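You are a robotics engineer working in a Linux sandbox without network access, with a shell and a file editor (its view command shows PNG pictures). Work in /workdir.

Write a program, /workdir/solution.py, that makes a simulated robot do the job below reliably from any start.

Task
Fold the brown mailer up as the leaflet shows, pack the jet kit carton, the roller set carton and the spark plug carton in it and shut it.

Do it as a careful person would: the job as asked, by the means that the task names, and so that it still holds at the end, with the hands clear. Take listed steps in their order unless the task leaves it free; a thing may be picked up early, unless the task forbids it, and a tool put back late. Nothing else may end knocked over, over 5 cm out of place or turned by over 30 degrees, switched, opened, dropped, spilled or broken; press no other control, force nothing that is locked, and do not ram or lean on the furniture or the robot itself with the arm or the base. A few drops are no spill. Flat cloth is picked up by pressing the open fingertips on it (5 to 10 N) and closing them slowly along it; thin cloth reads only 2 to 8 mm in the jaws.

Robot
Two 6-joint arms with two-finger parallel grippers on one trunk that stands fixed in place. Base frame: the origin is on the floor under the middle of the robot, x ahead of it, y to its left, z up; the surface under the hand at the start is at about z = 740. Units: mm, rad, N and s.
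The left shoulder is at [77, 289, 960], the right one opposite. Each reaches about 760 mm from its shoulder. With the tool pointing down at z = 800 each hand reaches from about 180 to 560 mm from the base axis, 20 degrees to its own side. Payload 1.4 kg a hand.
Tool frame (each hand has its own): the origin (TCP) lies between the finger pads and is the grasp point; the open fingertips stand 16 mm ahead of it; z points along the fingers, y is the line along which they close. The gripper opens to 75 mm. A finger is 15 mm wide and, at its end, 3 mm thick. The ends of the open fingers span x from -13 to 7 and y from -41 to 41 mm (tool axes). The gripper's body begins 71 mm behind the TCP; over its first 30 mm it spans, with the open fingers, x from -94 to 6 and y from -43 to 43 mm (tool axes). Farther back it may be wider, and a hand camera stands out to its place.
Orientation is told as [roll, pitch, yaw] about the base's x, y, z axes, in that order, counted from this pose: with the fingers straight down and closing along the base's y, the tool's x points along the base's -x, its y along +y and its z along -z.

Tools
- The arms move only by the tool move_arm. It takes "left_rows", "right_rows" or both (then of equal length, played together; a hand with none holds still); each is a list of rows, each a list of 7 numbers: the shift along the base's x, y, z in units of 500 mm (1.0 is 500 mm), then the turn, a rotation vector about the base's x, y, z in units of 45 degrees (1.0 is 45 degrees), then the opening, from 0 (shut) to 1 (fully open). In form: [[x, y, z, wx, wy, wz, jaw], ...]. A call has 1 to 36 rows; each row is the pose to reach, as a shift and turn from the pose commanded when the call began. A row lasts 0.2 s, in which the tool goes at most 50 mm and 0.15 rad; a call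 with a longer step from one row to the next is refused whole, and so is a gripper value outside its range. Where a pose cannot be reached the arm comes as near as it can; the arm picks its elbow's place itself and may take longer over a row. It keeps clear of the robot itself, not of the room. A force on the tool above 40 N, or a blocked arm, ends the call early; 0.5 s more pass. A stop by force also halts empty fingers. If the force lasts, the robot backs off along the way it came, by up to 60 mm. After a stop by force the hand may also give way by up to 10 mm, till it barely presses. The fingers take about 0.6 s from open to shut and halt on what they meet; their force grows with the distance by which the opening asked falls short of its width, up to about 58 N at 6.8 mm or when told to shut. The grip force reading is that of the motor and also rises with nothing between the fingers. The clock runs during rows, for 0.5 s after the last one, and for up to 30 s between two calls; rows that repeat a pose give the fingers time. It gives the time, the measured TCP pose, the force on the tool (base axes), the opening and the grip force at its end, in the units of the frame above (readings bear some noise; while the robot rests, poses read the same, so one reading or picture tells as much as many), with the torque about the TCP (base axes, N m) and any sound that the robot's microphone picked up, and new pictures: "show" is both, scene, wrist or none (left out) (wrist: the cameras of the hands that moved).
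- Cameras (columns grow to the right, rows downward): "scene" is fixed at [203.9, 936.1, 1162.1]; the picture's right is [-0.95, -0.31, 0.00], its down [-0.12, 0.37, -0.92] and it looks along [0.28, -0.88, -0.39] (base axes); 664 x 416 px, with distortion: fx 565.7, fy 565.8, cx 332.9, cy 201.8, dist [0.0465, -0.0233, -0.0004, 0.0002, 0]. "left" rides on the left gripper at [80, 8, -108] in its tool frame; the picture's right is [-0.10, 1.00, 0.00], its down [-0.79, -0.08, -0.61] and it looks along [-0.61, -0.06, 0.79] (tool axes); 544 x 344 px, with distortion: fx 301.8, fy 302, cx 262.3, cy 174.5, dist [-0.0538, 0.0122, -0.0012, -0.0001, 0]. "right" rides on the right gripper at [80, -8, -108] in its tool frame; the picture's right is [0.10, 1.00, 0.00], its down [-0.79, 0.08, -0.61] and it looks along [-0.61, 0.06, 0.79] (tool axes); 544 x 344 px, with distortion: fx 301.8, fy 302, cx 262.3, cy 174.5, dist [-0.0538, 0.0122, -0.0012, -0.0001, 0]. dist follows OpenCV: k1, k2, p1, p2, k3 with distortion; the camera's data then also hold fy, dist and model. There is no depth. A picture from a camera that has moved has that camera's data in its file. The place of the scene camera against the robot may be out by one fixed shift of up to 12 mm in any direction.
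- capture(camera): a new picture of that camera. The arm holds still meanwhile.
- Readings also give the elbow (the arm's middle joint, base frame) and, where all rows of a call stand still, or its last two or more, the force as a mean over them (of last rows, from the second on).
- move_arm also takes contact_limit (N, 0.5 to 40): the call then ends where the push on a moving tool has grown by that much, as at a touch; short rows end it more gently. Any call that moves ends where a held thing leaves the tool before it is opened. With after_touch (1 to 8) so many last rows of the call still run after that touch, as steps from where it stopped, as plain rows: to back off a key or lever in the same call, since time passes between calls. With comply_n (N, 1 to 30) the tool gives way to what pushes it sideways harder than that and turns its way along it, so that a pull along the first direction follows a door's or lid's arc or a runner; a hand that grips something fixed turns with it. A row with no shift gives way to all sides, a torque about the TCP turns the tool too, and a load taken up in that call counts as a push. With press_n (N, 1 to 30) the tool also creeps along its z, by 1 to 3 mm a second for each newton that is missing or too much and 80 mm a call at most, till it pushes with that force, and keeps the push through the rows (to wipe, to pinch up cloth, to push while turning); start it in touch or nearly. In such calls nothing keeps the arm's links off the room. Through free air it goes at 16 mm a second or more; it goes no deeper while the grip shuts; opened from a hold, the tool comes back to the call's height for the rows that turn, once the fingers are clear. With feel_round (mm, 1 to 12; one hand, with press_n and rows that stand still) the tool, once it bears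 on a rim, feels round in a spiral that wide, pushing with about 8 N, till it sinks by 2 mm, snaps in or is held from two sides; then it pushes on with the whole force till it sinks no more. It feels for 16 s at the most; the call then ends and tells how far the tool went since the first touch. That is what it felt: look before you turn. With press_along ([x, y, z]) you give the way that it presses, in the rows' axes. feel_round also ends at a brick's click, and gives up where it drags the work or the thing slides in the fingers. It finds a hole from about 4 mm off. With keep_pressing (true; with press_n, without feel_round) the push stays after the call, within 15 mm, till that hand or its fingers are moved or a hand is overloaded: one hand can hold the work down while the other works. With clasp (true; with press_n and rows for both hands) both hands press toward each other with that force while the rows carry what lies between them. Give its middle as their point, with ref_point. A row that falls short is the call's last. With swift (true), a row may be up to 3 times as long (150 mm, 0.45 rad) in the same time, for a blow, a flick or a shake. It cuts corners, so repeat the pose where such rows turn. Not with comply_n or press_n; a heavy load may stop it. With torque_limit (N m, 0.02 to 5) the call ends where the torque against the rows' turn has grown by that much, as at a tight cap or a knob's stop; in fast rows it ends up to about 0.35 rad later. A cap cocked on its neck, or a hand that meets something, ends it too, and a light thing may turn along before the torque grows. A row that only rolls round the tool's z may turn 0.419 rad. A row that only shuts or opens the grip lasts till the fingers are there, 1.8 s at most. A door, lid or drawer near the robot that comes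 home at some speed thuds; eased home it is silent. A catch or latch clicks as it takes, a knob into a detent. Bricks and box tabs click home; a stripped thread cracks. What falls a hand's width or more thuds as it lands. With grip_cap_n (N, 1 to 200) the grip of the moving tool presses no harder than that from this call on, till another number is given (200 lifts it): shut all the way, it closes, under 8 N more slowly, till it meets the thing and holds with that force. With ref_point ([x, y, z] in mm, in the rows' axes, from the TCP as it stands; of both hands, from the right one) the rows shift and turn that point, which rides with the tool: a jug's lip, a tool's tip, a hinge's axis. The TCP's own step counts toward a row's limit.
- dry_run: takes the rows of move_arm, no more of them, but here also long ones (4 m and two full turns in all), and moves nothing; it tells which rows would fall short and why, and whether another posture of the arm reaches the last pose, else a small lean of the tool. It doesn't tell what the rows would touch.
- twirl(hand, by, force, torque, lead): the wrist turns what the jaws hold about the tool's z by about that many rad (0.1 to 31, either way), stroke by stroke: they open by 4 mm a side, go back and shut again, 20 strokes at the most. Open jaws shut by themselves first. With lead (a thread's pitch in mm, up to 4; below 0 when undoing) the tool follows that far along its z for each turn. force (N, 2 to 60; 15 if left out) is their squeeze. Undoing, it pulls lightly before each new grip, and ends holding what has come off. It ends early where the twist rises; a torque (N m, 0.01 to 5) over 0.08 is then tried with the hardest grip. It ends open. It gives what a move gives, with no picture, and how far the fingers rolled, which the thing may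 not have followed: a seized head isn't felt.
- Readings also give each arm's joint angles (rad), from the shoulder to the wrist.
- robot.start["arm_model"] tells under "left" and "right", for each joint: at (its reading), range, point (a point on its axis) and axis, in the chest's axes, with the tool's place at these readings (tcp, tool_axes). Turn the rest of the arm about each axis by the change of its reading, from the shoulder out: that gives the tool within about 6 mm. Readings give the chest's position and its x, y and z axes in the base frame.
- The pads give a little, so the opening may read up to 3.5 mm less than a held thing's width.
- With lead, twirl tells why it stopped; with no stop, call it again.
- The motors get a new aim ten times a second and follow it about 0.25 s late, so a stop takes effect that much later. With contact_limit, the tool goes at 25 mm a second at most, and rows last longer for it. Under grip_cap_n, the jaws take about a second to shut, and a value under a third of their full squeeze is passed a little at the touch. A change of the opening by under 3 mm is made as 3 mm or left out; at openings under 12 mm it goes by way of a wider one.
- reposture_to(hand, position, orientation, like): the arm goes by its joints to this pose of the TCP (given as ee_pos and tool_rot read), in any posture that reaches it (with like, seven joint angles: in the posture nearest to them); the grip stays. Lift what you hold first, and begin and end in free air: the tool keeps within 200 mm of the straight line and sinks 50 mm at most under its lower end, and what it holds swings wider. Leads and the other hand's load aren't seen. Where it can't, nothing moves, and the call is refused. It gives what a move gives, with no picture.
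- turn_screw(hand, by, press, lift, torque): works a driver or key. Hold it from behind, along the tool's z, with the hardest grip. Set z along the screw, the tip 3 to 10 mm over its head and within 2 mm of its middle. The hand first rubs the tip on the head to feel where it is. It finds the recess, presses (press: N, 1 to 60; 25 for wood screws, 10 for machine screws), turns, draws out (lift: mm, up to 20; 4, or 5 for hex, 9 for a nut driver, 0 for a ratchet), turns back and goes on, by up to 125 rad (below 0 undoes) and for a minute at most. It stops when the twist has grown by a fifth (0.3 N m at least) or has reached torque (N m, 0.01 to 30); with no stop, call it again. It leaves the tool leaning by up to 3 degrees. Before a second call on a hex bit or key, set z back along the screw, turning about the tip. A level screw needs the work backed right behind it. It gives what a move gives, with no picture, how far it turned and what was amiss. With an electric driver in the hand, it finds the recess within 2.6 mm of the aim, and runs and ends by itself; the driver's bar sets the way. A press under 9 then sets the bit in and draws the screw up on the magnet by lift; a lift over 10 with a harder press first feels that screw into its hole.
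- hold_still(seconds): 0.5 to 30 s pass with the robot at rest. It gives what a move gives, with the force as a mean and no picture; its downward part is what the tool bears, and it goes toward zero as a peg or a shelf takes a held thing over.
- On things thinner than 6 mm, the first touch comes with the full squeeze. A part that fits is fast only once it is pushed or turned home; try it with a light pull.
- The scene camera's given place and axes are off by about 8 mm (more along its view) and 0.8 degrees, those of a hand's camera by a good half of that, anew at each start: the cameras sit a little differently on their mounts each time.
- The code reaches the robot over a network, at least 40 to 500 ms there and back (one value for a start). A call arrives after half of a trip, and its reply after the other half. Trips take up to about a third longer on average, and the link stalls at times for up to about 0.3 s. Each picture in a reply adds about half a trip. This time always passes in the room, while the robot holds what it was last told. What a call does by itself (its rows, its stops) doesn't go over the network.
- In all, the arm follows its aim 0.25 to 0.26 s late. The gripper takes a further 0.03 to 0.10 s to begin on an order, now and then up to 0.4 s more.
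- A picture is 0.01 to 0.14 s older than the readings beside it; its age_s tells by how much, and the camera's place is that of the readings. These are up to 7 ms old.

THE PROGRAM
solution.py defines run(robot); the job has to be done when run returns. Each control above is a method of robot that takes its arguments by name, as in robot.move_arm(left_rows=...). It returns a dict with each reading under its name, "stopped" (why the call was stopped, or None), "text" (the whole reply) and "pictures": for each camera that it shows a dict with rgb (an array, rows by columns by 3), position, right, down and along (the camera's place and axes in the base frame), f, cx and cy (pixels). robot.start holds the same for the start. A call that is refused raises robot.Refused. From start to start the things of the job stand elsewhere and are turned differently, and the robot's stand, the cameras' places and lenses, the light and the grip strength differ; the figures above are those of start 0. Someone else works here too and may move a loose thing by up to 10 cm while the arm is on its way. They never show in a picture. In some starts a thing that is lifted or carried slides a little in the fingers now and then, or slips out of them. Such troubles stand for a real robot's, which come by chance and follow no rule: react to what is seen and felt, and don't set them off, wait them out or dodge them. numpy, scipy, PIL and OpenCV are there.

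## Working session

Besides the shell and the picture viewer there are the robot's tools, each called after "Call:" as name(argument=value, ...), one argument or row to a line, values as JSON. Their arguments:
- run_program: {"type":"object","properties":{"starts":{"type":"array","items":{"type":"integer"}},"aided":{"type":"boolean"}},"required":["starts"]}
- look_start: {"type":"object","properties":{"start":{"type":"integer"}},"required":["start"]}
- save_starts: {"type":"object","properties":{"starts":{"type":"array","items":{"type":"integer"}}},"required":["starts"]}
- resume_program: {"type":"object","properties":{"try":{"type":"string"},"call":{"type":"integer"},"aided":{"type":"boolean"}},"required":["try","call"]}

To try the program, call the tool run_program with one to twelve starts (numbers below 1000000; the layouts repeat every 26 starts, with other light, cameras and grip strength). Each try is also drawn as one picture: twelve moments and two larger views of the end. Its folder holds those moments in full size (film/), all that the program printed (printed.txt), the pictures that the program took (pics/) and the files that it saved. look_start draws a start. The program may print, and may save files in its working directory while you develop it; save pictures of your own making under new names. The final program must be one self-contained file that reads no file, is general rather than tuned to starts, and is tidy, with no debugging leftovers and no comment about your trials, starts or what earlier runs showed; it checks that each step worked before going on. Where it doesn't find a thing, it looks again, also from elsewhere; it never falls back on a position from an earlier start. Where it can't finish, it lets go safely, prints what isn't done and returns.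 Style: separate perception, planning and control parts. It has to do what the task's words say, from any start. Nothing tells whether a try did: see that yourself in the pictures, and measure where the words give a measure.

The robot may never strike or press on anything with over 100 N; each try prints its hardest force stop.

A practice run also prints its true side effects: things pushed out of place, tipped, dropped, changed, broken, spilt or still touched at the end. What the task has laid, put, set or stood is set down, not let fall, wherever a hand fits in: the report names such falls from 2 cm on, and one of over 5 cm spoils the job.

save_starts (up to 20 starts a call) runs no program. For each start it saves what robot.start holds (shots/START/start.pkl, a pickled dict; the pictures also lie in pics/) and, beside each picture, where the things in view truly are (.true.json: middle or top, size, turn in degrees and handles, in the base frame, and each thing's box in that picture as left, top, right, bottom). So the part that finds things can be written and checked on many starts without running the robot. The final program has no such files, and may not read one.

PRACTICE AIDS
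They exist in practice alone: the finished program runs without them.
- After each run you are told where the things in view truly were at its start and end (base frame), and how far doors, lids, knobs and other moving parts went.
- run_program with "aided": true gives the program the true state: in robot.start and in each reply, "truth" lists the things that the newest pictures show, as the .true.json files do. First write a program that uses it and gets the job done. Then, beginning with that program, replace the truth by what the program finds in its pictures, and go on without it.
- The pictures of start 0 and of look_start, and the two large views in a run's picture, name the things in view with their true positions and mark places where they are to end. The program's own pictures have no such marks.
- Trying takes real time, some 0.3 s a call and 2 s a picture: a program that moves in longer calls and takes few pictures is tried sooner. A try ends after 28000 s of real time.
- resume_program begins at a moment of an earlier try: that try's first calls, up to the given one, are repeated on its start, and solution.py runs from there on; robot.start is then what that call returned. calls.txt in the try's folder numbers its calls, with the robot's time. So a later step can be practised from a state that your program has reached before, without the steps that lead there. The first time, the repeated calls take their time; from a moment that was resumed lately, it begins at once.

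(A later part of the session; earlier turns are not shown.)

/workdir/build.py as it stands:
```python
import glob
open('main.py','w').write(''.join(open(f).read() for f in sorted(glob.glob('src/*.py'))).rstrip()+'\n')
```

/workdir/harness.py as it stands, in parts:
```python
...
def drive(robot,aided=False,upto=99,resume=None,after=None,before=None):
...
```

```bash
cd /workdir && cat src/50_plan.py src/60_control.py
```

```text
# ======================================================================================================
# Planning
# ======================================================================================================

class World:
    """What is known to be where, and ways through it."""

    def __init__(self):
        self.mailer = self.table = None
        self.cartons, self.missed_grips = {}, []

    def obstacles(self):
        return self.mailer.rims() if self.mailer else np.zeros((1, 3))

    def clearances(self, arm, q, obstacles):
        """How far an arm is from the trunk's guard, the table, the obstacles and what stands on the table."""
        centres, radii = arm.spheres(q)
        room = self.table.read(self.table.room, centres) - radii if self.table else [99]
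        return vec(arm.trunk_clearance(q) - 3, arm.lowest(q) - 15,
                   (cdist(centres, obstacles).min(1) - radii).min(), min(room))

    def route(self, arms, start, end):
        """Joints of both arms to pass on the way from start to end, so as to keep clear of everything."""
        obstacles = self.obstacles()

        def clearances(both):
            own = [self.clearances(arm, q, obstacles) for arm, q in zip(arms, both)]
            return np.r_[own[0], own[1], arm_clearance(arms[0], both[0], arms[1], both[1])]

        needed = np.minimum(np.minimum(clearances(start), clearances(end)) - 4, 12)
        low, high = np.swapaxes([arm.limits() for arm in arms], 0, 1)
        moving = np.abs(end - start).max(1, keepdims=True) > 0
        random, best = np.random.default_rng(0), (-np.inf, None)
        for spread in np.linspace(0, 0.6, 80):
            via = (start + end) / 2
            via = np.where(moving, np.clip(via + spread * random.normal(size=via.shape), low, high), via)
            margin = np.inf
            for both in np.r_[np.linspace(via, start, 7)[:-1], np.linspace(via, end, 7)[1:-1]]:
                if margin > best[0]:
                    margin = min(margin, (clearances(both) - needed).min())
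            if margin > best[0]:
                best = (margin, via)
            if margin >= 0:
                break
        return best[1]


SIGHT_LINE = unit(vec(0, -0.25, 1))  # in camera axes: the middle of the part that the fingers leave free


def aim_camera(arm, world, eye, target, other):
    """Joints that bring a hand's camera near eye and let it look at target, clear of the other (arm, joints)."""
    obstacles = world.obstacles()

    def misses(q):
        position, axes = arm.camera(q)
        return np.r_[position - eye, 600 * (axes @ SIGHT_LINE - unit(target - position)),
                     60 * (arm.forward(q)[1][:, 2] + UP), 10 * q[5],
                     5 * np.minimum(world.clearances(arm, q, obstacles) - 25, 0),
                     5 * min(arm_clearance(arm, q, *other) - 40, 0)]

    low, high = arm.limits()
    seed = arm.posture(eye + vec(80, 0, -124), DOWNWARD, FINGERTIP)[0]
    return least_squares(misses, np.clip(seed, low + 0.06, high - 0.06), bounds=(low + 0.05, high - 0.05),
                         ftol=1e-3, diff_step=3e-3).x


def parked(arm):
    return arm.posture(vec(300, 300 * SIGN[arm.name], 990), DOWNWARD, FINGERTIP)[0]


def calibration_tour(arm, other, pose, count):
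    """Postures, as different as can be, from which a hand's camera sees the flat blank."""
    random = np.random.default_rng(count)
    low, high = arm.limits()
    middle = place(pose, vec(20, 50 * SIGN[arm.name], CARD))
    rest, other_q = parked(arm), parked(other)

    def free(start, end):
        return all(arm.trunk_clearance(q) > 25 and arm.lowest(q) > 40 and arm_clearance(arm, q, other, other_q) > 30
                   for q in np.linspace(start, end, 6)[1:])

    candidates = []
    for _ in range(20000):
        tip = middle + random.uniform([-220, -220, 70], [120, 220, 220])
        heading = np.degrees(np.arctan2(*(tip - arm.points[0])[1::-1]))
        pitch, roll, spin = random.uniform([-55, -40, -95], [25, 40, 95])
        axes = rot_z(heading) @ rot_y(pitch) @ rot_x(roll) @ rot_z(spin) @ DOWNWARD
        eye, line = tip + axes @ (arm.mount[0] - FINGERTIP), axes @ arm.mount[1] @ SIGHT_LINE
        wrist = tip + axes @ vec(-44, 0, -230)
        if (line[2] > -0.65 or eye[2] < TABLE + 170 or np.linalg.norm(wrist - arm.points[1]) > 520
                or np.linalg.norm(eye + line * (middle[2] - eye[2]) / line[2] - middle) > 110
                or SIGN[arm.name] * (wrist - middle)[1] > 200 and abs(wrist[1]) > 330):
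            continue
        q, miss = arm.posture(tip, axes, FINGERTIP)
        elbow = arm.chain(q)[2][2]
        if miss < 0.5 and min((q - low).min(), (high - q).min()) > 0.05 and elbow[0] > -50 and free(rest, q):
            candidates.append(q)
            if len(candidates) == 4 * count:
                break
    chosen = [rest]
    while candidates and len(chosen) <= count:
        spacing = [np.linalg.norm(np.array(chosen) - q, axis=1).min() for q in candidates]
        chosen.append(candidates.pop(int(np.argmax(spacing))))
    tour = [chosen.pop(0)]
    while chosen:
        q = chosen.pop(int(np.argmin([np.abs(q - tour[-1]).max() for q in chosen])))
        tour += [q] if free(tour[-1], q) else [rest, q]
    return tour[1:] + [rest]


BEST_POSE = vec(386, 0, 0)


def working_area(pose):
    """Polygons that the blank and the fingertips need free while it is folded."""
    strips = [mirrored([(-30, 295), (30, 295)]), mirrored([(85, 205), (145, 205)]), mirrored([(-165, 110), (0, 110)])]
    return [place(pose, at_height(polygon, 0)) for polygon in (OUTLINE, *strips)]


def roomy_pose(pose):
    """Where the mailer leaves the hands room before the trunk, once its lid is off the table."""
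    return pose if pose[0] > BEST_POSE[0] - 14 else vec(BEST_POSE[0], pose[1], 0)


def swept_area(start, end):
    return [footprint(pose) for pose in np.linspace(start, end, 12)] + working_area(end) + working_area(roomy_pose(end))


def working_pose(table, cartons):
    """A pose of the blank near the one that suits the arms best, on the table and clear of what stands there."""
    rim = at_height(border_samples(OUTLINE, 30.0)[0], 0)
    wrists = np.array([(u, v, 0) for u in (-100, 0, 60) for v in (-430, 430)])
    front_corners = np.array([(-61.5, -100, 0), (-61.5, 100, 0)])
    carton_corners = np.vstack([carton.footprint() for carton in cartons])

    def cost(pose):
        near = np.abs(unplace(pose, carton_corners))
        return (np.sum(((pose - BEST_POSE) / vec(12, 40, 6)) ** 2)
                + (max(0, 6 - table.read(table.room, place(pose, rim)).min()) / 1.5) ** 2
                + (max(0, 30 - table.read(table.room, place(pose, wrists)).min()) / 8) ** 2
                + (max(0, 15 - table.depth(place(pose, front_corners)).mean()) / 4) ** 2
                + min(2, (max(0, 10 - table.depth(place(pose, vec(-140, -60, 0)))) / 10) ** 2)
                + 1.5 * ((near[:, 0] < 80) & (near[:, 1] < 310)).reshape(-1, 4).any(1).sum())

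    pose = BEST_POSE
    for step in (vec(25, 60, 8), vec(6, 15, 2)):
        pose = min(pose + step * cuboid(*[range(-4, 5)] * 3), key=cost)
    return pose


def box_pose(table, pose):
    """Where the folded box is worked on best: on the table, and with room for the wrists behind its wings."""
    corners, wrists = cuboid((-55, 55), (-95, 95), [0]), cuboid([150], (-350, 350), [0])
    best = max((vec(372, y, 0) for y in sorted(range(-100, 101, 10), key=abs)),
               key=lambda option: min(85, table.end_room(place(option, wrists)).min()))
    return next((option for option in np.linspace(best, pose, 12)
                 if table.depth(place(option, corners)).min() > 0), pose)


def easy_axes(arm, point):
    """Tool axes in which an arm reaches a point on the table most easily."""
    reach = (point - arm.points[0])[:2]
    return grip_axes(np.degrees(np.arctan2(reach[1], reach[0])), np.interp(np.linalg.norm(reach), [380, 620], [0, 48]))


def drag_spots(arms, world, start, end):
    """For each hand, a point of the blank that it can press on from start to end; None if there is none."""
    half = [(0, 150), (0, 220), (98, 128), (-98, 128), (-100, 60), (0, 60), (195, 120)]
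    options = {name: [] for name in arms}
    for (name, arm), spot in product(arms.items(), at_height(mirrored(half), 1)):
        track = np.array([place(pose, spot) for pose in np.linspace(start, end, 3)])
        postures, misses = zip(*[arm.posture(point, easy_axes(arm, point), FINGERTIP) for point in track])
        trunk, _, _, room = np.min([world.clearances(arm, q, track) for q in postures], 0)
        if max(misses) < 1 and trunk > 15 and room > 15 and world.table.depth(track).min() > 20:
            options[name].append((spot, postures))
    pairs = [(left, right) for (left, left_qs), (right, right_qs) in product(*options.values())
             if min(map(arm_clearance, [arms["left"]] * 3, left_qs, [arms["right"]] * 3, right_qs)) > 20]
    if not pairs:
        return None
    return dict(zip(arms, min(pairs, key=lambda pair: abs(np.linalg.norm(pair[0] - pair[1]) - 300)
                              + 0.2 * np.linalg.norm(pair[0] + pair[1]))))


def grip_axes(yaw, pitch):
    """Tool axes that close across the direction yaw, with the wrist leaning back from it."""
    return rot_z(yaw) @ hand_axes(0, -pitch)


class Grip(namedtuple("Grip", "hand turn pitch offset")):
    """A grip across a carton's width: turned from the carton's yaw, pitched, and that far off its middle."""

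    def on(self, carton):
        """The fingertips' place and the tool's axes."""
        return (place(carton.pose, vec(self.offset, 0, carton.floor + 6)),
                grip_axes(carton.pose[2] + self.turn, self.pitch))

    def cost(self, arms, world, carton):
        arm, (at, axes) = arms[self.hand], self.on(carton)
        q, miss = arm.posture(at, axes, FINGERTIP)
        miss += 0.3 * arm.inverse(at + 45 * UP, axes, FINGERTIP, q)[1]
        tight = np.maximum(vec(15, 0, 10, 25) - world.clearances(arm, q, world.obstacles()), 0)
        return (miss + abs(q[5]) / 4 + tight @ vec(0.25, 0, 0.1, 0.3) + 2.5 * (self.offset != 0)
                + 3 * world.missed_grips.count((carton.name, self)))


def easiest_grips(arms, world, carton, pitches, off_centre=False):
    """Each hand's best grip with its cost, the better one first.

    The pitches come in the order of liking, and each hand prefers its own side of the mailer."""
    side = unplace(world.mailer.pose, place(carton.pose, UP))[1]
    offsets = vec(0, 1, -1) * (carton.size[0] / 2 - 16) if off_centre else [0]

    def rated(*choices):
        grip = Grip(*choices)
        liking = max(0, -SIGN[grip.hand] * side) / 40 + pitches.index(grip.pitch) / 2
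        return grip.cost(arms, world, carton) + liking, grip

    return sorted(min(rated(hand, *rest) for rest in product((0, 180), pitches, offsets)) for hand in HANDS)


def free_spot(arms, world, carton, keep_clear, grip):
    """A place nearby where a hand can set a carton down clear of the polygons, and take it again."""
    table = world.table
    usable = (table.distances(keep_clear) > 70) & (table.support > 55) & (table.room > 85)
    spots = table.grid[::3, ::3][usable[::3, ::3]][:, :2]
    heading = spots - arms[grip.hand].points[0, :2]
    effort = np.linalg.norm(spots - carton.pose[:2], axis=1) + 2 * np.abs(np.linalg.norm(heading, axis=1) - 380)
    best, least = None, 5.0
    for k in np.argsort(effort)[:200:2]:
        yaw = np.degrees(np.arctan2(*heading[k, ::-1])) - grip.turn
        moved = carton._replace(pose=np.r_[spots[k], yaw], floor=0.0)
        cost = max(grip._replace(pitch=pitch, offset=0).cost(arms, world, moved) for pitch in {grip.pitch, 30})
        if cost < least:
            best, least = moved, cost
        if least < 1:
            break
    return best


# ======================================================================================================
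# Control
# ======================================================================================================

class Way(namedtuple("Way", "at axes gap push", defaults=[(0.0, 0.0, 0.0)])):
    """A pose of a hand's working point, the gap of its jaws and the force that it is to exert."""

    def shifted(self, *shift):
        return self._replace(at=vec(*shift) + self.at)

    def backed(self, distance):
        return self.shifted(*-distance * self.axes[:, 2])

    def opened(self, gap):
        return self._replace(gap=gap)

    def pushing(self, *force):
        return self._replace(push=vec(*force))

    def relaxed(self):
        return self.pushing(0, 0, 0)


class Hand:
    """What one arm was last told."""

    def __init__(self, arm, reading):
        self.arm = arm
        self.point = FINGERTIP
        self.commanded = arm.read_pose(reading)
        self.aim = arm.joints(reading)
        self.goal = self.way_at(self.aim, min(reading[arm.name + "_opening"], FULL_GAP))
        self.last_row = (self.aim, self.goal.gap)

    def way_at(self, q, gap):
        position, tool = self.arm.forward(q)
        return Way(position + tool @ self.point, tool, gap, np.zeros(3))

    def use(self, point):
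        self.goal = self.goal._replace(at=self.goal.at + self.goal.axes @ (point - self.point))
        self.point = point

    def follow(self, ways, step):
        """Joint aims along straight lines; the soft joints are wound up to give the push."""
        rows = []
        q = self.aim
        for way in ways:
            last, self.goal = self.goal, way
            shift, turn, gain = way.at - last.at, rotvec(way.axes @ last.axes.T), way.push - last.push
            lengths = np.linalg.norm([shift / step, turn / 0.12, gain / 3.0], axis=1)
            count = max(1, int(np.ceil(lengths.max())))
            for share in np.arange(1, count + 1) / count:
                at = last.at + share * shift
                q, _ = self.arm.inverse(at, rot(share * turn) @ last.axes, self.point, q)
                _, _, points, axes = self.arm.chain(q)
                windup = np.cross(axes, at - points) @ (last.push + share * gain) / Arm.STIFFNESS
                rows.append((q + windup, way.gap))
        self.aim = q
        return rows

    def swing(self, path, gap):
        """Joint aims along a path of joint angles."""
        self.aim, self.goal = path[-1], self.way_at(path[-1], gap)
        return [(q, gap) for q in path]

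    def resynchronise(self, reading):
        position, tool = self.arm.read_pose(reading)
        astray = (np.linalg.norm(position - self.commanded[0]) > 7
                  or np.linalg.norm(rotvec(tool @ self.commanded[1].T)) > 0.035)
        if astray:
            self.commanded = position, tool
        return astray

    def fall_short(self, reading, distance):
        """Takes the commanded pose back toward the measured one."""
        (position, tool), (told, told_tool) = self.arm.read_pose(reading), self.commanded
        share = min(1.0, (distance + 1) / (np.linalg.norm(position - told) + 1))
        self.commanded = told + share * (position - told), rot(share * rotvec(tool @ told_tool.T)) @ told_tool

    def command(self, row):
        return (*self.arm.nominal.forward(self.arm.readings(row[0])), row[1])


class Motion:
    """Moves the true fingertips of both hands."""

    def __init__(self, robot, world):
        self.robot, self.world = robot, world
        self.reading = robot.start
        self.arms = {name: Arm(robot.start, name) for name in HANDS}
        self.hands = {name: Hand(self.arms[name], robot.start) for name in HANDS}
        self.sounds = ""
        self.carrying = False

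    def joints(self, name):
        return self.arms[name].joints(self.reading)

    def opening(self, name):
        return self.reading[name + "_opening"]

    def where(self, name):
        return self.hands[name].way_at(self.joints(name), self.opening(name))

    def capture(self, camera):
        self.reading = {**self.reading, **self.robot.capture(camera=camera)}
        return self.reading

    def move(self, ways, step=35.0, **options):
        self.play({name: self.hands[name].follow(ways[name], step) for name in ways if ways[name]}, **options)

    def swing(self, joints, gaps=None, **options):
        """Moves through free air, and corrects the commanded pose if the hand shows it to be wrong."""
        for _ in range(2):
            start = np.array([hand.aim for hand in self.hands.values()])
            end = np.array([joints.get(name, q) for name, q in zip(HANDS, start)])
            stops = [start, self.world.route(list(self.arms.values()), start, end), end]
            path = np.concatenate([np.linspace(a, b, 2 + int(np.abs(b - a).max() / 0.09))[1:]
                                   for a, b in zip(stops, stops[1:])])
            self.play({name: self.hands[name].swing(path[:, HANDS.index(name)], gaps[name] if gaps else FULL_GAP)
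                       for name in joints}, **options)
            if not [name for name in joints if self.hands[name].resynchronise(self.reading)]:
                return

    def reach(self, ways, **options):
        self.swing({name: self.arms[name].posture(way.at, way.axes, self.hands[name].point)[0]
                    for name, way in ways.items()}, {name: way.gap for name, way in ways.items()}, **options)

    def lag(self, name):
        return self.hands[name].goal.at - self.where(name).at

    def sweep(self, paths, stride=3, limit=6.0, tolerance=np.inf):
        """Follows paths against a resistance, adding force up to a limit for as long as a fingertip lags."""
        extra = dict.fromkeys(paths, np.zeros(3))
        for i in range(0, max(map(len, paths.values())), stride):
            for skipped in (0, -1, -1):
                self.move({name: [way.pushing(*(extra[name] + way.push)) for way in path[i:i + stride][skipped:]]
                           for name, path in paths.items()}, step=8)
                for name in paths:
                    wanted = extra[name] + 0.15 * self.lag(name)
                    extra[name] = unit(wanted) * min(limit, np.linalg.norm(wanted))
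                lag = max(np.linalg.norm(self.lag(name)) for name in paths)
                if lag < 5:
                    break
            if lag > tolerance:
                raise Trouble("something is in the finger's way")

    def pause(self, seconds):
        self.reading = self.robot.hold_still(seconds=seconds)

    def play(self, plans, **options):
        """Runs joint aims of one or both hands together.

        A call also ends where a fold gives way in the jaws or a row falls a little short.  The robot then
        forgets what it was told, so both hands are told again and the remaining rows follow."""
        queue = [{} for _ in range(max(map(len, plans.values())))]
        for name, rows in plans.items():
            hand = self.hands[name]
            hand.last_row = rows[-1]
            for i, entry in enumerate(queue):
                entry[name] = hand.command(rows[min(i, len(rows) - 1)])
        shortfalls = 0
        for _ in range(60):
            queue = self.subdivide(queue)
            done, short = self.send(queue[:36], options)
            queue = queue[done:]
            stop = self.reading["stopped"]
            shortfalls += short > 0
            if stop and (self.carrying or "left the tool" not in stop) or short > 40 or shortfalls > 12:
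                self.accept_pose()
                raise Trouble(stop or "a pose is out of reach")
            if stop:
                resting = {name: hand.command(hand.last_row) for name, hand in self.hands.items()}
                for name in resting.keys() - plans.keys():
                    self.send(self.subdivide([{name: resting[name]}]), {})
                queue = queue or [{name: resting[name] for name in plans}]
            if not queue:
                return
        raise Trouble("the arms keep stopping")

    def subdivide(self, queue):
        """Splits rows that are longer than the robot allows."""
        rows = []
        last = {name: self.hands[name].commanded for name in queue[0]}
        for row in queue:
            steps = {name: (row[name][0] - last[name][0], rotvec(row[name][1] @ last[name][1].T)) for name in row}
            count = 1 + int(max(max(np.linalg.norm(shift) / 48, np.linalg.norm(turn) / 0.145)
                                for shift, turn in steps.values()))
            for share in np.arange(1, count + 1) / count:
                rows.append({name: (last[name][0] + share * shift, rot(share * turn) @ last[name][1], row[name][2])
                             for name, (shift, turn) in steps.items()})
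            last = row
        return rows

    def send(self, rows, options):
        """One call of the robot; returns how many rows it ran and how far the last fell short."""
        arguments = dict(options)
        for name in rows[0]:
            position, tool = self.hands[name].commanded
            arguments[name + "_rows"] = [
                np.r_[(row[name][0] - position) / 500, rotvec(row[name][1] @ tool.T) / (np.pi / 4),
                      np.clip(row[name][2] / FULL_GAP, 0, 1)].tolist() for row in rows]
        try:
            self.reading = reading = self.robot.move_arm(**arguments)
        except self.robot.Refused as refusal:
            raise Trouble(str(refusal)) from refusal
        self.sounds += str(reading.get("heard") or "")
        shortfalls = {name: (int(row), float(miss)) for name, row, miss in re.findall(
            r"(left|right) hand out of reach.*?\(row (\d+).*?short by ([\d.]+)", reading["text"])}
        ends = [row for row, _ in shortfalls.values()] + re.findall(r"row (\d+)", reading["stopped"] or "")[:1]
        done = min([len(rows), *map(int, ends)])
        for name, hand in self.hands.items():
            if reading["stopped"]:
                hand.commanded = hand.arm.read_pose(reading)
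            elif name in rows[0]:
                hand.commanded = rows[done - 1][name][:2]
                if name in shortfalls:
                    hand.fall_short(reading, shortfalls[name][1])
        return done, max([0.0] + [miss + 0.1 for _, miss in shortfalls.values()])

    def accept_pose(self):
        """Takes the present pose of both hands as their goal."""
        for name, hand in self.hands.items():
            hand.aim = self.joints(name)
            hand.goal = hand.way_at(hand.aim, hand.goal.gap)
            hand.last_row = (hand.aim, hand.goal.gap)

    def withdraw(self):
        """Sets down what is carried, lets go of everything and lifts the hands."""
        self.accept_pose()
        for name, hand in self.hands.items():
            hand.use(FINGERTIP)
            with suppress(Trouble):
                while (hand.goal.gap == 0 and self.opening(name) > 15 and hand.goal.at[2] > TABLE + 8
                       and self.lag(name)[2] > -7):
                    self.move({name: [hand.goal.shifted(0, 0, -6)]})
                self.move({name: [self.where(name).opened(self.opening(name) + 16)] * 3}, grip_cap_n=200)
        for name, hand in self.hands.items():
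            height = hand.goal.at[2] - TABLE
            clear = hand.goal.backed(35 if height < 90 else 70).shifted(0, 0, max(0, 100 - height))
            if height < 100 or self.world.clearances(hand.arm, hand.aim, self.world.obstacles())[2] < 15:
                with suppress(Trouble):
                    self.move({name: [clear]}, 15)
```

```bash
cd /workdir && cat src/70_look.py src/35_table.py
```

```text
class Stance:
    """Ways in the mailer's frame, written for a working right hand and mirrored for a working left one."""

    def __init__(self, motion, pose, worker):
        self.motion, self.pose = motion, np.array(pose)
        self.worker, self.holder = worker, OTHER[worker]
        self.mirror = np.diag([1.0, -SIGN[worker], 1.0])
        for hand in motion.hands.values():
            hand.use(FINGERTIP)

    def work_with(self, sideways):
        """Puts the working point beside the middle of the fingertips."""
        self.motion.hands[self.worker].use(self.mirror @ (FINGERTIP + vec(0, sideways, 0)))

    def to_base(self, way):
        turn = rot_z(self.pose[2]) @ self.mirror
        return Way(place(self.pose, self.mirror @ way.at), turn @ way.axes @ self.mirror, way.gap, turn @ way.push)

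    def from_base(self, way):
        back = self.mirror @ rot_z(-self.pose[2])
        return Way(self.mirror @ unplace(self.pose, way.at), back @ way.axes @ self.mirror, way.gap, back @ way.push)

    def tip(self, name):
        return self.from_base(self.motion.where(name)).at

    def move(self, work=(), hold=(), step=35.0, **options):
        self.motion.move({self.worker: [self.to_base(way) for way in work],
                          self.holder: [self.to_base(way) for way in hold]}, step, **options)

    def reach(self, work=None, hold=None, **options):
        ways = {self.worker: work, self.holder: hold}
        self.motion.reach({name: self.to_base(way) for name, way in ways.items() if way}, **options)

    def sweep(self, path, **options):
        self.motion.sweep({self.worker: [self.to_base(way) for way in path]}, **options)

    def follow_holder(self):
        """Allows for the way that the gripping hand has taken the mailer off its place."""
        self.pose[:2] -= self.motion.lag(self.holder)[:2]


# ======================================================================================================
# Skills
# ======================================================================================================

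class Scout:
    """Takes the pictures and keeps what they show."""

    def __init__(self, motion):
        self.motion, self.arms, self.world = motion, motion.arms, motion.world
        self.scene_camera = nominal_camera(motion.reading["pictures"]["scene"])
        self.colours, self.fingertips = {}, {}
        self.rounds, self.round_poses = [], []

    def capture(self, camera):
        return View(camera, self.motion.capture(camera)).register(self.arms, self.scene_camera)

    def park(self):
        self.motion.swing({name: parked(arm) for name, arm in self.arms.items()})

    def views_from(self, eye, target, hands=HANDS):
        """Pictures by the hands from eye toward target (mailer's frame, mirrored for the right hand)."""
        ends = np.array([eye, target], float)
        joints = {name: parked(arm) if name in hands else self.motion.joints(name) for name, arm in self.arms.items()}
        for name in hands:
            eye, target = place(self.world.mailer.pose, ends * [1, SIGN[name], 1])
            other = OTHER[name]
            joints[name] = aim_camera(self.arms[name], self.world, eye, target, (self.arms[other], joints[other]))
        self.motion.swing({name: joints[name] for name in hands})
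        return [self.capture(name) for name in hands]

    def survey(self):
        """Finds the flat blank, the cartons and the table."""
        views = [self.capture(camera) for camera in CAMERAS]
        self.park()
        views += [self.capture(camera) for camera in CAMERAS]
        for reach in (450, 650, None):
            pose, area = search_blank(views, (400, 0), 400, np.arange(-180, 180, 4), 8.0)
            if area > 30000:
                break
            if reach is None:
                raise Trouble("the mailer is nowhere to be seen")
            views += [self.view_of(name, vec(reach, 150 * SIGN[name], TABLE)) for name in HANDS]
            self.park()
        self.world.mailer = Mailer(pose)
        views = self.calibrate(7)
        for eye, target in (((40, 130, 330), (300, 100, 0)), ((-30, 230, 330), (120, 380, 0)),
                            ((-110, 230, 330), (-80, 380, 0))):
            views += self.views_from(eye, target)
        for name in HANDS:
            self.colours[name] = table_colour([view for view in views if view.camera == name], self.world.mailer.pose)
        found = {name: find_carton(views, self.colours, name) for name in CARTONS}
        self.world.cartons = {name: carton for name, carton in found.items() if carton}
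        self.map_table(views)
        self.world.cartons = {name: found[name] or self.search_carton(name) for name in CARTONS}
        self.map_table(views)

    def map_table(self, views):
        footprints = [carton.footprint() for carton in self.world.cartons.values()]
        self.world.table = TableMap(views, self.colours, footprints + [footprint(self.world.mailer.pose)])

    def calibrate(self, count):
        """Looks at the flat blank from all sides and calibrates arms and cameras on its outline."""
        pose, views = self.world.mailer.pose, []
        self.park()
        scene = self.capture("scene")
        for name, arm in self.arms.items():
            for q in calibration_tour(arm, self.arms[OTHER[name]], pose, count):
                with suppress(Trouble):
                    self.motion.swing({name: q})
                views.append(self.capture(name))
        guesses = [search_blank([view], pose, 70, pose[2] + np.arange(-15, 16, 3), 6.0)[0] for view in views]
        for reaches in ((18, 12, 8, 5, 3, 2), (6, 3, 2)):
            sightings = [sight_blank(view, guess, reaches) for view, guess in zip(views, guesses)]
            rounds = self.rounds + [[sighting for sighting in sightings if sighting]]
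            poses = calibrate(self.arms, rounds, self.round_poses + [pose], self.fingertips)
            pose, guesses = poses[-1], [poses[-1]] * len(views)
            for name, arm in self.arms.items():
                own = [view.register(self.arms, None) for view in views if view.camera == name]
                self.fingertips[name] = max(sight_fingertips(arm, own), self.fingertips.get(name, []), key=len)
        if min(sum(s.view.camera == name for s in rounds[-1]) for name in HANDS) < 3:
            raise Trouble("the cameras do not see the blank well enough")
        self.rounds, self.round_poses, self.world.mailer.pose = rounds, poses, pose
        self.motion.accept_pose()
        guess = search_blank([scene], pose, 90, pose[2] + np.arange(-6, 7, 3), 6.0)[0]
        sighting = sight_blank(scene, guess, (10, 6, 4, 3, 2))
        if sighting:
            self.scene_camera = place(pose, sighting.eye), rot_z(pose[2]) @ sighting.axes
            self.colours["scene"] = table_colour([scene.register(self.arms, self.scene_camera)], pose)
        return views

    def view_of(self, name, target):
        arm, other = self.arms[name], self.arms[OTHER[name]]
        reach = (target - arm.points[0]) * [1, 1, 0]
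        eye = target - np.clip(np.linalg.norm(reach) - 300, -60, 130) * unit(reach) + 330 * UP
        self.motion.swing({name: aim_camera(arm, self.world, eye, target, (other, parked(other))),
                           other.name: parked(other)})
        return self.capture(name)

    def search_carton(self, name):
        """Looks where a carton was last seen, where the scene camera sees its colour, and all over the table."""
        table = self.world.table
        hints = [self.world.cartons[name].pose[:2]] if name in self.world.cartons else []
        if "scene" in self.colours:
            view = self.capture("scene")
            hints += [blob.centre for blob in carton_blobs(view, view.hidden, self.colours["scene"], name)]
        spots = [vec(x, side * y) for side in (1, -1) for x, y in ((450, 280), (320, 400), (100, 520), (600, 200))]
        spots.sort(key=lambda spot: np.linalg.norm(spot - hints[0]) if hints else 0)
        targets = [target for target in at_height(hints + spots, TABLE)
                   if table.depth(target) > -40 and table.read(table.room, target) > 0]
        for target in targets:
            hand = "left" if unplace(self.world.mailer.pose, target)[1] > 0 else "right"
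            carton = find_carton([self.view_of(hand, target)], self.colours, name)
            if carton:
                return carton
        raise Trouble(f"the {name} carton is nowhere to be seen")

    def look(self, moved=(), hands=HANDS):
        """Measures the mailer afresh, if need be from elsewhere.  Moved names the folds that may have changed."""
        for detour, needed in (((0, 0, 0), 0.75), ((0, 0, 0), 0.72), ((40, 70, 30), 0.68), ((-30, -40, 40), 0.66)):
            before = self.world.mailer
            eye, target = (((-170, 190, 370), (10, 30, 90)) if before.angle["back wall"] > 50 else
                           ((-130, 170, 340), (20, 30, 0)))
            views = self.views_from(vec(*eye) + detour, target, hands)
            scene = [self.capture("scene")] if "scene" in self.colours else []
            if self.measure(views + scene, moved) > needed and np.abs(self.world.mailer.pose - before.pose).max() < 50:
                return views
        raise Trouble("the mailer cannot be made out")

    def measure(self, views, moved):
        """Fits the mailer to the views, and tells how well they bear the fit out."""
        mailer, agreement = fit_mailer(views, self.world.mailer, moved)
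        if agreement > 0.4:
            self.world.mailer = mailer
        return agreement


def table_colour(views, pose):
    """The log colour of the table round the flat blank."""
    flat, normals = border_samples(cv2.convexHull(OUTLINE.astype(np.float32))[:, 0], 8.0)
    ring = place(pose, at_height(flat + 20 * normals, 0))
    samples = []
    for view in views:
        pixels, seen = view.project(ring)
        samples += list(pick(log_colour(view.rgb, 1.5), pixels)[seen & (pick(view.hidden, pixels) == 0)])
    return np.median(samples, 0) if samples else vec(4.6, 4.7, 4.7)


def relative_colour(rgb, table, blur):
    """Hue (degrees), saturation and log brightness, all counted from the table's colour."""
    colour = log_colour(rgb, blur) - table.astype(np.float32)
    red, yellow = colour[..., 0] - colour[..., 1], colour[..., 1] - colour[..., 2]
    return np.degrees(np.arctan2(yellow, red)), np.hypot(red, yellow), colour[..., 1]


def without_glare(rgb, table):
    """A picture less the white light that makes parts of it paler than the table."""
    light, level = (rgb / 255) ** 2.2, ((np.exp(table) - 10) / 255) ** 2.2
    bleached = (rgb[..., :2].min(2) > 240) * np.clip(light[..., :2].min(2) - light[..., 2], 0, 0.25)
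    light[..., :2] += 2 * bleached[..., None]  # what yellow has lost to the camera's limit
    return 255 * (light - np.maximum((light - level).min(2, keepdims=True), 0)) ** (1 / 2.2)


def bare_table(saturation, brightness):
    """Pixels of the table's colour with the sheens that join them; and those of them that are clear of edges."""
    slope = np.hypot(*np.gradient(brightness))
    plain = (saturation < 0.05) & (np.abs(brightness) < 0.45)
    sheen = (saturation < 0.07) & (brightness > 0) & (slope < 0.015)
    labels = cv2.connectedComponents(sheen.astype(np.uint8), connectivity=4)[1]
    share = np.bincount(labels.ravel(), plain.ravel()) / np.maximum(np.bincount(labels.ravel()), 1)
    bare = plain | sheen & (share[labels] > 0.25)
    return np.dstack([bare, bare & (cv2.dilate(slope, np.ones((5, 5))) < 0.02)]).astype(np.float32)


def largest_border(mask):
    return max(cv2.findContours(mask, cv2.RETR_EXTERNAL, cv2.CHAIN_APPROX_NONE)[0], key=cv2.contourArea)


class TableMap:
    """Which parts of the table are seen to be free, what stands on it, and where its front edge runs."""

    CELL, REACH, CENTRE = 5.0, 900.0, vec(350, 0)

    def __init__(self, views, colours, footprints):
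        self.grid = table_grid(self.CENTRE, self.REACH, self.CELL)
        votes, counts = 0, 0
        for view in views:
            _, saturation, brightness = relative_colour(view.rgb, colours[view.camera], 2.0)
            pixels, seen = view.project(self.grid)
            seen &= (pick(view.hidden, pixels) == 0) & (unit(view.eye - self.grid)[..., 2] > 0.35)
            votes += seen[..., None] * pick(bare_table(saturation, brightness), pixels)
            counts += seen * np.where(pick(brightness, pixels) < -0.3, 0.2, 1)
        covered = self.distances(footprints) < 20
        free = self.table_top(*[((votes[..., k] > 0.4 * counts) | covered).astype(np.uint8) for k in (0, 1)])
        rows, columns = largest_border(free)[:, 0, ::-1].T
        self.inward, self.edge = self.front_edge(self.grid[rows, columns, :2])
        beyond = self.distances([cv2.convexHull(np.vstack(footprints)[:, :2].astype(np.float32))[:, 0]]) > 30
        blocked = ((free == 0) & (counts >= 1) & beyond & (self.depth(self.grid) > 80)).astype(np.uint8)
        blocked = cv2.morphologyEx(blocked, cv2.MORPH_OPEN, np.ones((5, 5)))
        self.ends = np.percentile(self.sideways(self.grid)[free > 0], (0.1, 99.9))
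        blocked |= self.end_room(self.grid) < 0
        self.room = np.where(blocked, self.CELL - self.inset(blocked), self.inset(1 - blocked))
        self.support = self.inset(free)

    @staticmethod
    def table_top(bare, unbroken):
        """The bare cells, without the floor or walls of like colour that lie beyond an edge."""
        disc = cv2.getStructuringElement(cv2.MORPH_ELLIPSE, (9, 9))
        hull = cv2.convexHull(largest_border(cv2.morphologyEx(unbroken, cv2.MORPH_OPEN, disc)))
        within = cv2.dilate(cv2.fillPoly(np.zeros_like(bare), [hull], 1), np.ones((5, 5)))
        top = cv2.morphologyEx(cv2.morphologyEx(bare, cv2.MORPH_CLOSE, disc), cv2.MORPH_OPEN, disc) & within
        return cv2.fillPoly(np.zeros_like(top), [largest_border(top)], 1)

    @staticmethod
    def front_edge(border):
        """The line facing the robot along which most of the free area's border runs."""
        best = (-1, None, None)
        for angle in range(-60, 61):
            inward = vec(cosd(angle), sind(angle))
            depths = np.sort(border @ inward)
            near = np.searchsorted(depths, depths + 15) - np.arange(len(depths))
            k = np.argmax(near - 0.5 * np.arange(len(depths)))
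            if near[k] - 0.5 * k > best[0]:
                best = (near[k] - 0.5 * k, inward, depths[k] + 7)
        return best[1:]

    def depth(self, points):
        """How far points lie behind the front edge."""
        return points[..., :2] @ self.inward - self.edge

    def sideways(self, points):
        return points[..., :2] @ vec(-self.inward[1], self.inward[0])

    def end_room(self, points):
        """How far points are from the table's ends, where there may be walls."""
        return np.minimum(self.sideways(points) - self.ends[0], self.ends[1] - self.sideways(points))

    def cells(self, points):
        return (np.asarray(points)[..., 1::-1] - self.CENTRE[::-1] + self.REACH) / self.CELL

    def read(self, layer, points):
        return pick(layer, self.cells(points))

    def distances(self, polygons):
        """A layer with the distance to the nearest of the polygons."""
        outside = np.ones(self.grid.shape[:2], np.uint8)
        for polygon in polygons:
            cv2.fillPoly(outside, [np.round(self.cells(polygon)).astype(np.int32)], 0)
        return self.inset(outside)

    def inset(self, mask):
        return np.minimum(cv2.distanceTransform(mask, cv2.DIST_L2, 5), len(mask)) * self.CELL


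Blob = namedtuple("Blob", "view centre vividness extents whole")
COMPASS = np.array([(cosd(angle), sind(angle)) for angle in range(0, 360, 10)])


def carton_blobs(view, hidden, table, name):
    """Patches of a carton's colour: their extents all round, and which of those nothing cuts off."""
    kind = CARTONS[name]
    hue, saturation, brightness = relative_colour(without_glare(view.rgb, table), table, 1.0)
    strength = saturation * (hue > kind.hues[0]) * (hue < kind.hues[1])
    strength *= (brightness > -1.3) & (hidden == 0)
    mask = cv2.morphologyEx((strength > kind.saturation).astype(np.uint8), cv2.MORPH_OPEN, np.ones((3, 3)))
    strength *= cv2.dilate(mask, np.ones((5, 5)))
    count, labels = cv2.connectedComponents(cv2.dilate(mask, np.ones((9, 9))))
    cut = cv2.dilate(np.pad(hidden[1:-1, 1:-1], 1, constant_values=1), np.ones((7, 7)))
    blobs = []
    for label in np.nonzero(np.bincount(labels[mask > 0], minlength=count) > 40)[0]:
        patch = strength * (labels == label)
        pale, vivid = np.percentile(patch[patch > kind.saturation], (30, 70))
        pixels = np.argwhere(patch > max(kind.saturation, min(0.65 * pale, 0.45 * vivid)))[:, ::-1]
        hull = cv2.convexHull(pixels.astype(np.int32))[:, 0]
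        shadow = view.on_plane(hull, TABLE + 12)[:, :2].astype(np.float32)
        if vivid > 1.6 * kind.saturation and 400 < cv2.contourArea(shadow) < 12000:
            reach = hull @ COMPASS.T
            farthest = hull[reach.argmax(0)]
            blobs.append(Blob(view, (shadow.min(0) + shadow.max(0)) / 2, vivid, reach.max(0),
                              cut[farthest[:, 1], farthest[:, 0]] == 0))
    return blobs


def fit_carton(name, blobs, floor):
    """The carton that best fits patches of its colour, and the mean miss in mm."""
    def misses(pose, size):
        corners = Carton(name, pose, size, floor).corners()
        rows = []
        for blob in blobs:
            excess = (blob.view.project(corners)[0] @ COMPASS.T).max(0) - blob.extents
            scale = np.linalg.norm(blob.view.eye - corners.mean(0)) / blob.view.focal[0]
            rows.append(scale * np.where(blob.whole, excess, np.minimum(excess, 0)))
        return np.concatenate(rows)

    a, b, c = CARTONS[name].size
    fits = []
    for size, doubt in (((a, b, c), 1.0), ((a, c, b), 1.5), ((b, c, a), 2.0)):
        yaw = min(range(0, 180, 15), key=lambda turn: np.std(misses(np.r_[blobs[0].centre, turn], size)))
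        fit = least_squares(misses, np.r_[blobs[0].centre, yaw], args=(size,), loss="soft_l1", ftol=1e-3)
        miss = np.abs(fit.fun).sum() / sum(blob.whole.sum() for blob in blobs)
        fits.append((Carton(name, fit.x, size, floor), miss * doubt))
    return min(fits, key=lambda fit: fit[1])


def find_carton(views, colours, name, floor=0.0):
    """The carton as the views show it; None if they do not show it well enough."""
    blobs = [blob for view in views for blob in carton_blobs(view, view.hidden, colours[view.camera], name)]
    blobs.sort(key=lambda blob: np.linalg.norm(blob.view.eye[:2] - blob.centre) - 15 * blob.whole.sum())
    best, best_score = None, 0.0
    while blobs and blobs[0].whole.sum() >= 16:
        near = [np.linalg.norm(blob.centre - blobs[0].centre) < 45 for blob in blobs]
        group = [blob for blob, member in zip(blobs, near) if member]
        blobs = [blob for blob, member in zip(blobs, near) if not member]
        carton, miss = fit_carton(name, [b for b in group if b.view.camera == group[0].view.camera][:2], floor)
        score = min(len(group), 3) * (5.5 - miss) * group[0].vividness ** 2
        if score > best_score:
            best, best_score = carton, score
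    return best


def find_packed(views, colours, name, pose):
    """The carton as it is seen through the mouth of the box; None if it is not in there."""
    blobs = []
    for view in views:
        mouth = view.project(place(pose, at_height(mirrored([(-59, 94), (59, 94)]), 74)))[0]
        hidden = view.hidden | cv2.fillConvexPoly(np.ones_like(view.hidden), mouth.astype(np.int32), 0)
        blobs += sorted(carton_blobs(view, hidden, colours[view.camera], name), key=lambda blob: blob.vividness)[-1:]
    return fit_carton(name, blobs, CARD)[0] if any(blob.whole.any() for blob in blobs) else None
```

```bash
cd /workdir && cat tmp/sol_logged.py harness.py mockall.sh ed.py mv.py det.py
```

```text
import sys; sys.path.insert(0,"/workdir")
from harness import *
def run(robot): drive(robot,aided=False)
"""dev wrapper: logging of calls, views and truth; aided measuring; resuming"""
import sys,pickle,time,traceback,resource,os,glob,copy
os.environ['OPENBLAS_NUM_THREADS']='1'
import numpy as np, main as M
np.set_printoptions(precision=1,suppress=True,linewidth=200)
SHORT={n:''.join(w[0] for w in n.split()) for n in M.PANELS}
def say(*a):
    with open('detail.txt','a') as f: print(*a,file=f)
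M.print=say
class Spy:
    def __init__(s,robot):
        s.robot=robot; s.start=robot.start; s.Refused=robot.Refused; s.calls=0; s.truth={}; s.last=robot.start; s.note(robot.start)
    def note(s,r):
        for t in r.get('truth') or []: s.truth[t['name'].replace('brown mailer ','').replace('lid wing','wing').replace(' flap','')]=dict(t,call=s.calls)
    def __getattr__(s,n):
        if n.startswith('__'): raise AttributeError(n)
        def f(**k):
            r=getattr(s.robot,n)(**k); s.calls+=1; s.note(r); s.last=r
            for l in r['text'].split('\n'):
                if n=='move_arm' and l and not l.startswith(('stops so far','left_','right_','chest','time','left joints','right joints')): say(' >',s.calls,where(),l.replace('approached as far as the arm can','')[:150])
            return r
        return f
def where():
    st=[f for f in traceback.extract_stack() if f.filename.endswith('main.py') and f.name not in('play','send','move','swing','reach','sweep','press','unpress')]
    return f'{st[-1].name}:{st[-1].lineno}' if st else ''
LOG=dict(moves=[]); OPT=dict(aided=False)
def patch(cls,name):
    def deco(f):
        old=getattr(cls,name,None); setattr(cls,name,lambda *a,**k:f(old,*a,**k))
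    return deco
def slim(r): return {k:v for k,v in r.items() if k not in('pictures','text','truth','arm_model')}
M.View.__getstate__=lambda s:{k:v for k,v in s.__dict__.items() if not(isinstance(v,np.ndarray) and v.size>1000)}
M.Motion.__getstate__=lambda s:{k:v for k,v in s.__dict__.items() if k not in('robot','reading')}
@patch(M.Motion,'play')
def _(old,s,plans,**k):
    try: old(s,plans,**k)
    finally: LOG['moves'].append(dict(call=s.robot.calls,at=where(),r=slim(s.reading),A={n:t['now'] for n,t in s.robot.truth.items() if 'now' in t and t['call']==s.robot.calls},things={n:t for n,t in s.robot.truth.items() if 'tilt' in t and t['call']==s.robot.calls},goal={h:tuple(s.hands[h].goal) for h in M.HANDS},true={h:tuple(s.where(h)) for h in M.HANDS}))
@patch(M.Scout,'capture')
def _(old,s,cam):
    v=old(s,cam); spy=s.motion.robot; pic=dict(spy.last['pictures'][cam]); pic['rgb']=M.cv2.imencode('.png',pic['rgb'])[1]; v.call=spy.calls
    with open('views.pkl','ab') as f: pickle.dump(dict(call=spy.calls,cam=cam,pic=pic,eye=v.eye,axes=v.axes,r=slim(v.reading),truth=dict(spy.truth),tag=OPT.get('step')),f)
    return v
def true_mailer(T):
    m=M.Mailer([*T['brown mailer']['centre'][:2],M.wrap(T['brown mailer']['yaw']+90)]); m.tilt=float(T['brown mailer']['tilt']); c=T['brown mailer']['call']
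    for n in M.PANELS:
        if n in T: m.angle[n]=T[n]['now']
    N=[n for n in M.PANELS if n in T and T[n]['call']>=c-3]
    def res(x):
        m.pose,m.tilt=x[:3],x[3]; F=m.frames()
        return np.concatenate([F[n][0]@M.vec(*pivot(n),1.5)+F[n][1]-T[n]['pivot'] for n in N]+[(x-x0)*[1,1,1,1]])
    x0=np.r_[m.pose,m.tilt]; res(M.least_squares(res,x0,loss='soft_l1').x); return m
def pivot(n):
    u,v=M.PANELS[n].pivot
    return {'front ear':-98.5,'back ear':98.5,'wing':192}.get(n.split(' ',1)[-1],u),v
def mapped(T,anchor):
    m=true_mailer(T); t,c=anchor; m.pose=np.r_[M.place(c,M.unplace(t,np.r_[m.pose[:2],740]))[:2],m.pose[2]+c[2]-t[2]]; return m
@patch(M.Scout,'calibrate')
def _(old,s,*a):
    r=old(s,*a); T=s.motion.robot.truth
    if T: s.anchor=(true_mailer(T).pose,s.world.mailer.pose.copy())
    say('cal',s.world.mailer.pose,s.anchor[0] if T else '',[len(x) for x in s.rounds],{h:len(f) for h,f in s.fingertips.items()}); return r
def brief(m): return '(%.0f %.0f %.1f t%.0f) '%(*m.pose,m.tilt)+' '.join('%s%.0f'%(SHORT[n],a) for n,a in m.angle.items() if abs(a)>1.5)
@patch(M.Scout,'measure')
def _(old,s,views,moved,*a,**k):
    T=s.motion.robot.truth; prior=copy.deepcopy(s.world.mailer); true=mapped(T,s.anchor) if T else None; r=True
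    try:
        if OPT['aided']: s.world.mailer=copy.deepcopy(true)
        else: r=old(s,views,moved,*a,**k)
    finally:
        LOG.setdefault('looks',[]).append(dict(calls=[v.call for v in views],prior=prior,moved=moved,true=true,got=copy.deepcopy(s.world.mailer),step=OPT.get('step')))
        say(' look',s.motion.robot.calls,'ag%.2f'%r,brief(s.world.mailer))
        if true and not OPT['aided']: say('   err',s.world.mailer.pose-true.pose,'t%.0f'%(s.world.mailer.tilt-true.tilt),*['%s%+.0f'%(SHORT[n],s.world.mailer.angle[n]-a) for n,a in true.angle.items() if abs(s.world.mailer.angle[n]-a)>3])
    return r
@patch(M.Packer,'pick_up')
def _(old,s,name,grip):
    try: old(s,name,grip)
    finally: say('grip',name,grip,s.motion.opening(grip.hand))
def drive(robot,aided=False,upto=99,resume=None,after=None,before=None):
    spy=Spy(robot); OPT['aided']=aided; first=0; job=None; i=0; name=''
    try:
        if resume:
            for f in glob.glob(f'/workdir/runs/{resume}*/states.pkl'):
                for st in pickle.load(open(f,'rb')):
                    if abs(st['time']-robot.start['time'])<1.5 and np.abs(np.array(st['pos'])-robot.start['left_ee_pos']).max()<1: found=st
            job=pickle.loads(found['job']); first=found['next']; spy.calls=found['call']; spy.truth={**found['truth'],**spy.truth}; job.motion.robot=spy; job.motion.reading=robot.start
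        else: job=M.Job(spy)
        states=[]; OPT['job']=job
        if before: before(job)
        for i,(name,step) in list(enumerate(job.steps()))[first:upto]:
            OPT['step']=name; say('#',i,name,'call',spy.calls,'t',spy.last.get('time')); job.attempt(name,step)
            LOG.update(arms=job.scout.arms,scene=job.scout.scene_camera,colours=job.scout.colours)
            states.append(dict(time=job.motion.reading['time'],pos=job.motion.reading['left_ee_pos'],call=spy.calls,next=i+1,truth=dict(spy.truth),job=pickle.dumps(job))); pickle.dump(states,open('states.pkl','wb'))
        if after: after(job)
        elif upto==99: job.scout.park()
        print('ALL DONE')
    except M.Trouble as e: print('TROUBLE',i,name,e); say(traceback.format_exc())
    except Exception: print('ERROR',i,name,traceback.format_exc()[-300:]); say(traceback.format_exc())
    if job: LOG.update(arms=job.scout.arms,scene=job.scout.scene_camera,colours=job.scout.colours)
    pickle.dump(LOG,open('log.pkl','wb'))
    print('t',spy.last.get('time'),'calls',spy.calls,'cpu',round(time.process_time()),'MB',resource.getrusage(0).ru_maxrss//1024)
set -f; python3 build.py; for n in "$@"; do echo $n; done | xargs -P2 -I{} sh -c 'python3 mock.py {} > tmp/mock{}.txt 2>&1'; for n in "$@"; do echo "== $n $(grep '^cal' tmp/m$n/detail.txt | tail -1 | cut -d']' -f1| cut -c5-) g$(grep -c '^grip' tmp/m$n/detail.txt)" $(cat tmp/mock$n.txt | grep -v "^t \|${SKIP:-xxx}" | cut -c1-200); done | cut -c1-500
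def sub(f,a,b,n=1):
    import glob
    f=glob.glob(f'/workdir/src/{f}*')[0] if f[:2].isdigit() else f
    s=open(f).read(); assert a in s,(f,a); assert n==0 or s.count(a)==1,('ambiguous',f,a); open(f,'w').write(s.replace(a,b))
def cut(f,a,b,new):
    """replace from the start of a up to (not including) b"""
    import glob
    f=glob.glob(f'/workdir/src/{f}*')[0] if f[:2].isdigit() else f
    s=open(f).read(); i=s.index(a); j=s.index(b,i+1) if b else len(s); open(f,'w').write(s[:i]+new+s[j:])
"""python3 mv.py RUN first last [panels] : moves in the mailer's frame: tip (lag) opening force"""
from tools import *
import harness as H
run=runs(sys.argv[1])[0]; L=log(run); a,b=map(int,sys.argv[2:4]); N=sys.argv[4].split(',') if len(sys.argv)>4 else []
hands=[h for h in HANDS if len(sys.argv)<6 or h[0] in sys.argv[5]]; f=lambda x:','.join('%d'%round(y) for y in x)
for m in L['moves']:
    if a<=m['call']<=b:
        K=[k for k in L['looks'] if k['calls'][-1]<m['call']]; pose=K[-1]['got'].pose if K else L['looks'][0]['prior'].pose; R=rot_z(pose[2]); t=m['things'].get('brown mailer')
        print(m['call'],m['at'].split(':')[-1],f([*t['centre'][:2],t['yaw']+90,t['tilt']]) if t else '',*['%s%.0f'%(H.SHORT[n],x) for n,x in m['A'].items() if H.SHORT[n] in N],
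          *[f"|{f(unplace(pose,m['true'][h][0]))} ({f((m['true'][h][0]-m['goal'][h][0])@R)}) o{m['r'][h+'_opening']:.0f} F{f(np.array(m['r'][h+'_ft_force'])@R)}" for h in hands],m['r'].get('heard') or '')
"""python3 det.py RUNPREFIX [fromstep] : compact detail log"""
import sys,glob,re
first=int(sys.argv[2]) if len(sys.argv)>2 else 0; last=int(sys.argv[3]) if len(sys.argv)>3 else 99
for f in sorted(glob.glob(f'runs/{sys.argv[1]}*/detail.txt')):
    print('==',f.split('/')[1],end=''); prev={}; step=0
    for l in open(f):
        l=l.rstrip()
        if l.startswith('Traceback'): break
        if l.startswith('#'):
            step=int(l.split()[1]); o=f"\n#{step}@{l.split('call ')[1].split()[0]}"
        elif l.startswith(' look'):
            head,rest=l.split(')'); A=dict(re.findall(r'([a-z]+)(-?\d+)',rest))
            o=head[6:].replace(' (','(').replace(' t0','')+')'+' '.join(k+A.get(k,'0') for k in {**prev,**A} if abs(int(A.get(k,0))-int(prev.get(k,0)))>1); prev=A
        elif 'left the tool' in l: continue
        elif l.startswith('packed'): o='packed'+l.split(']')[0][7:].replace('  ',' ')+']'
        elif l.startswith(' >'): o='['+re.sub(r'\(the readings.*|; the commanded.*|stopped in |the force on the tool passed its | hand','',l[3:])[:75]+']'
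        else: o=re.sub(r'\s+',' ',l).replace("'left': ",'').replace("'right': ",'')
        if first<=step<=last: print(o,end=' ')
    print()
```

```bash
cd /workdir && ls runs/068_start232/pics | tr '\n' ' ' | cut -c1-3000; echo; ls runs/068_start232/film runs/068_start230/film | tr '\n' ' '
```

```text
000_left.json 000_left.png 000_right.json 000_right.png 000_scene.json 000_scene.png 001_left.json 001_left.png 002_right.json 002_right.png 003_scene.json 003_scene.png 005_left.json 005_left.png 006_right.json 006_right.png 007_scene.json 007_scene.png 009_scene.json 009_scene.png 011_left.json 011_left.png 014_left.json 014_left.png 016_left.json 016_left.png 019_left.json 019_left.png 021_left.json 021_left.png 024_left.json 024_left.png 027_left.json 027_left.png 030_left.json 030_left.png 032_left.json 032_left.png 035_left.json 035_left.png 037_right.json 037_right.png 040_right.json 040_right.png 042_right.json 042_right.png 045_right.json 045_right.png 047_right.json 047_right.png 050_right.json 050_right.png 052_right.json 052_right.png 055_right.json 055_right.png 058_left.json 058_left.png 059_right.json 059_right.png 061_left.json 061_left.png 062_right.json 062_right.png 065_left.json 065_left.png 066_right.json 066_right.png 067_scene.json 067_scene.png 069_left.json 069_left.png 072_left.json 072_left.png 075_right.json 075_right.png 078_right.json 078_right.png 083_right.json 083_right.png 092_left.json 092_left.png 093_right.json 093_right.png 094_scene.json 094_scene.png 099_right.json 099_right.png 105_left.json 105_left.png 106_right.json 106_right.png 107_scene.json 107_scene.png 112_right.json 112_right.png 118_left.json 118_left.png 119_right.json 119_right.png 120_scene.json 120_scene.png 125_right.json 125_right.png 133_right.json 133_right.png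 146_left.json 146_left.png 147_right.json 147_right.png 148_scene.json 148_scene.png 150_scene.json 150_scene.png 152_left.json 152_left.png 154_left.json 154_left.png 156_left.json 156_left.png 159_left.json 159_left.png 161_left.json 161_left.png 163_left.json 163_left.png 165_left.json 165_left.png 168_left.json 168_left.png 170_left.json 170_left.png 172_left.json 172_left.png 174_right.json 174_right.png 177_right.json 177_right.png 179_right.json 179_right.png 181_right.json 181_right.png 183_right.json 183_right.png 186_right.json 186_right.png 188_right.json 188_right.png 190_right.json 190_right.png 192_right.json 192_right.png 194_right.json 194_right.png 226_left.json 226_left.png 227_right.json 227_right.png 228_scene.json 228_scene.png 241_left.json 241_left.png 242_right.json 242_right.png 243_scene.json 243_scene.png 257_left.json 257_left.png 258_right.json 258_right.png 259_scene.json 259_scene.png 275_left.json 275_left.png 276_right.json 276_right.png 277_scene.json 277_scene.png 293_left.json 293_left.png 294_right.json 294_right.png 295_scene.json 295_scene.png 311_left.json 311_left.png 312_right.json 312_right.png 313_scene.json 313_scene.png 329_left.json 329_left.png 330_right.json 330_right.png 331_scene.json 331_scene.png 346_left.json 346_left.png 347_right.json 347_right.png 348_scene.json 348_scene.png 363_left.json 363_left.png 364_right.json 364_right.png 365_scene.json 365_scene.png 370_left.json 370_left.png 371_scene.json 371_scene.png 380_left.j

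runs/068_start230/film: 00_0s.png 01_43s.png 02_133s.png 03_205s.png 04_330s.png 05_531s.png 06_611s.png 07_713s.png 08_833s.png 09_919s.png 10_1139s.png 11_1202s.png  runs/068_start232/film: 00_0s.png 01_70s.png 02_128s.png 03_233s.png 04_413s.png 05_563s.png 06_644s.png 07_761s.png 08_923s.png 09_1099s.png 10_1197s.png 11_1306s.png 
```

```bash
cd /workdir && cat > solution.py <<'E'
import sys; sys.path.insert(0,"/workdir")
from harness import *
def run(robot): drive(robot,aided=False,upto=7)
E
python3 build.py && cmp main.py tmp/v1.py && echo same
```

```text
same
```

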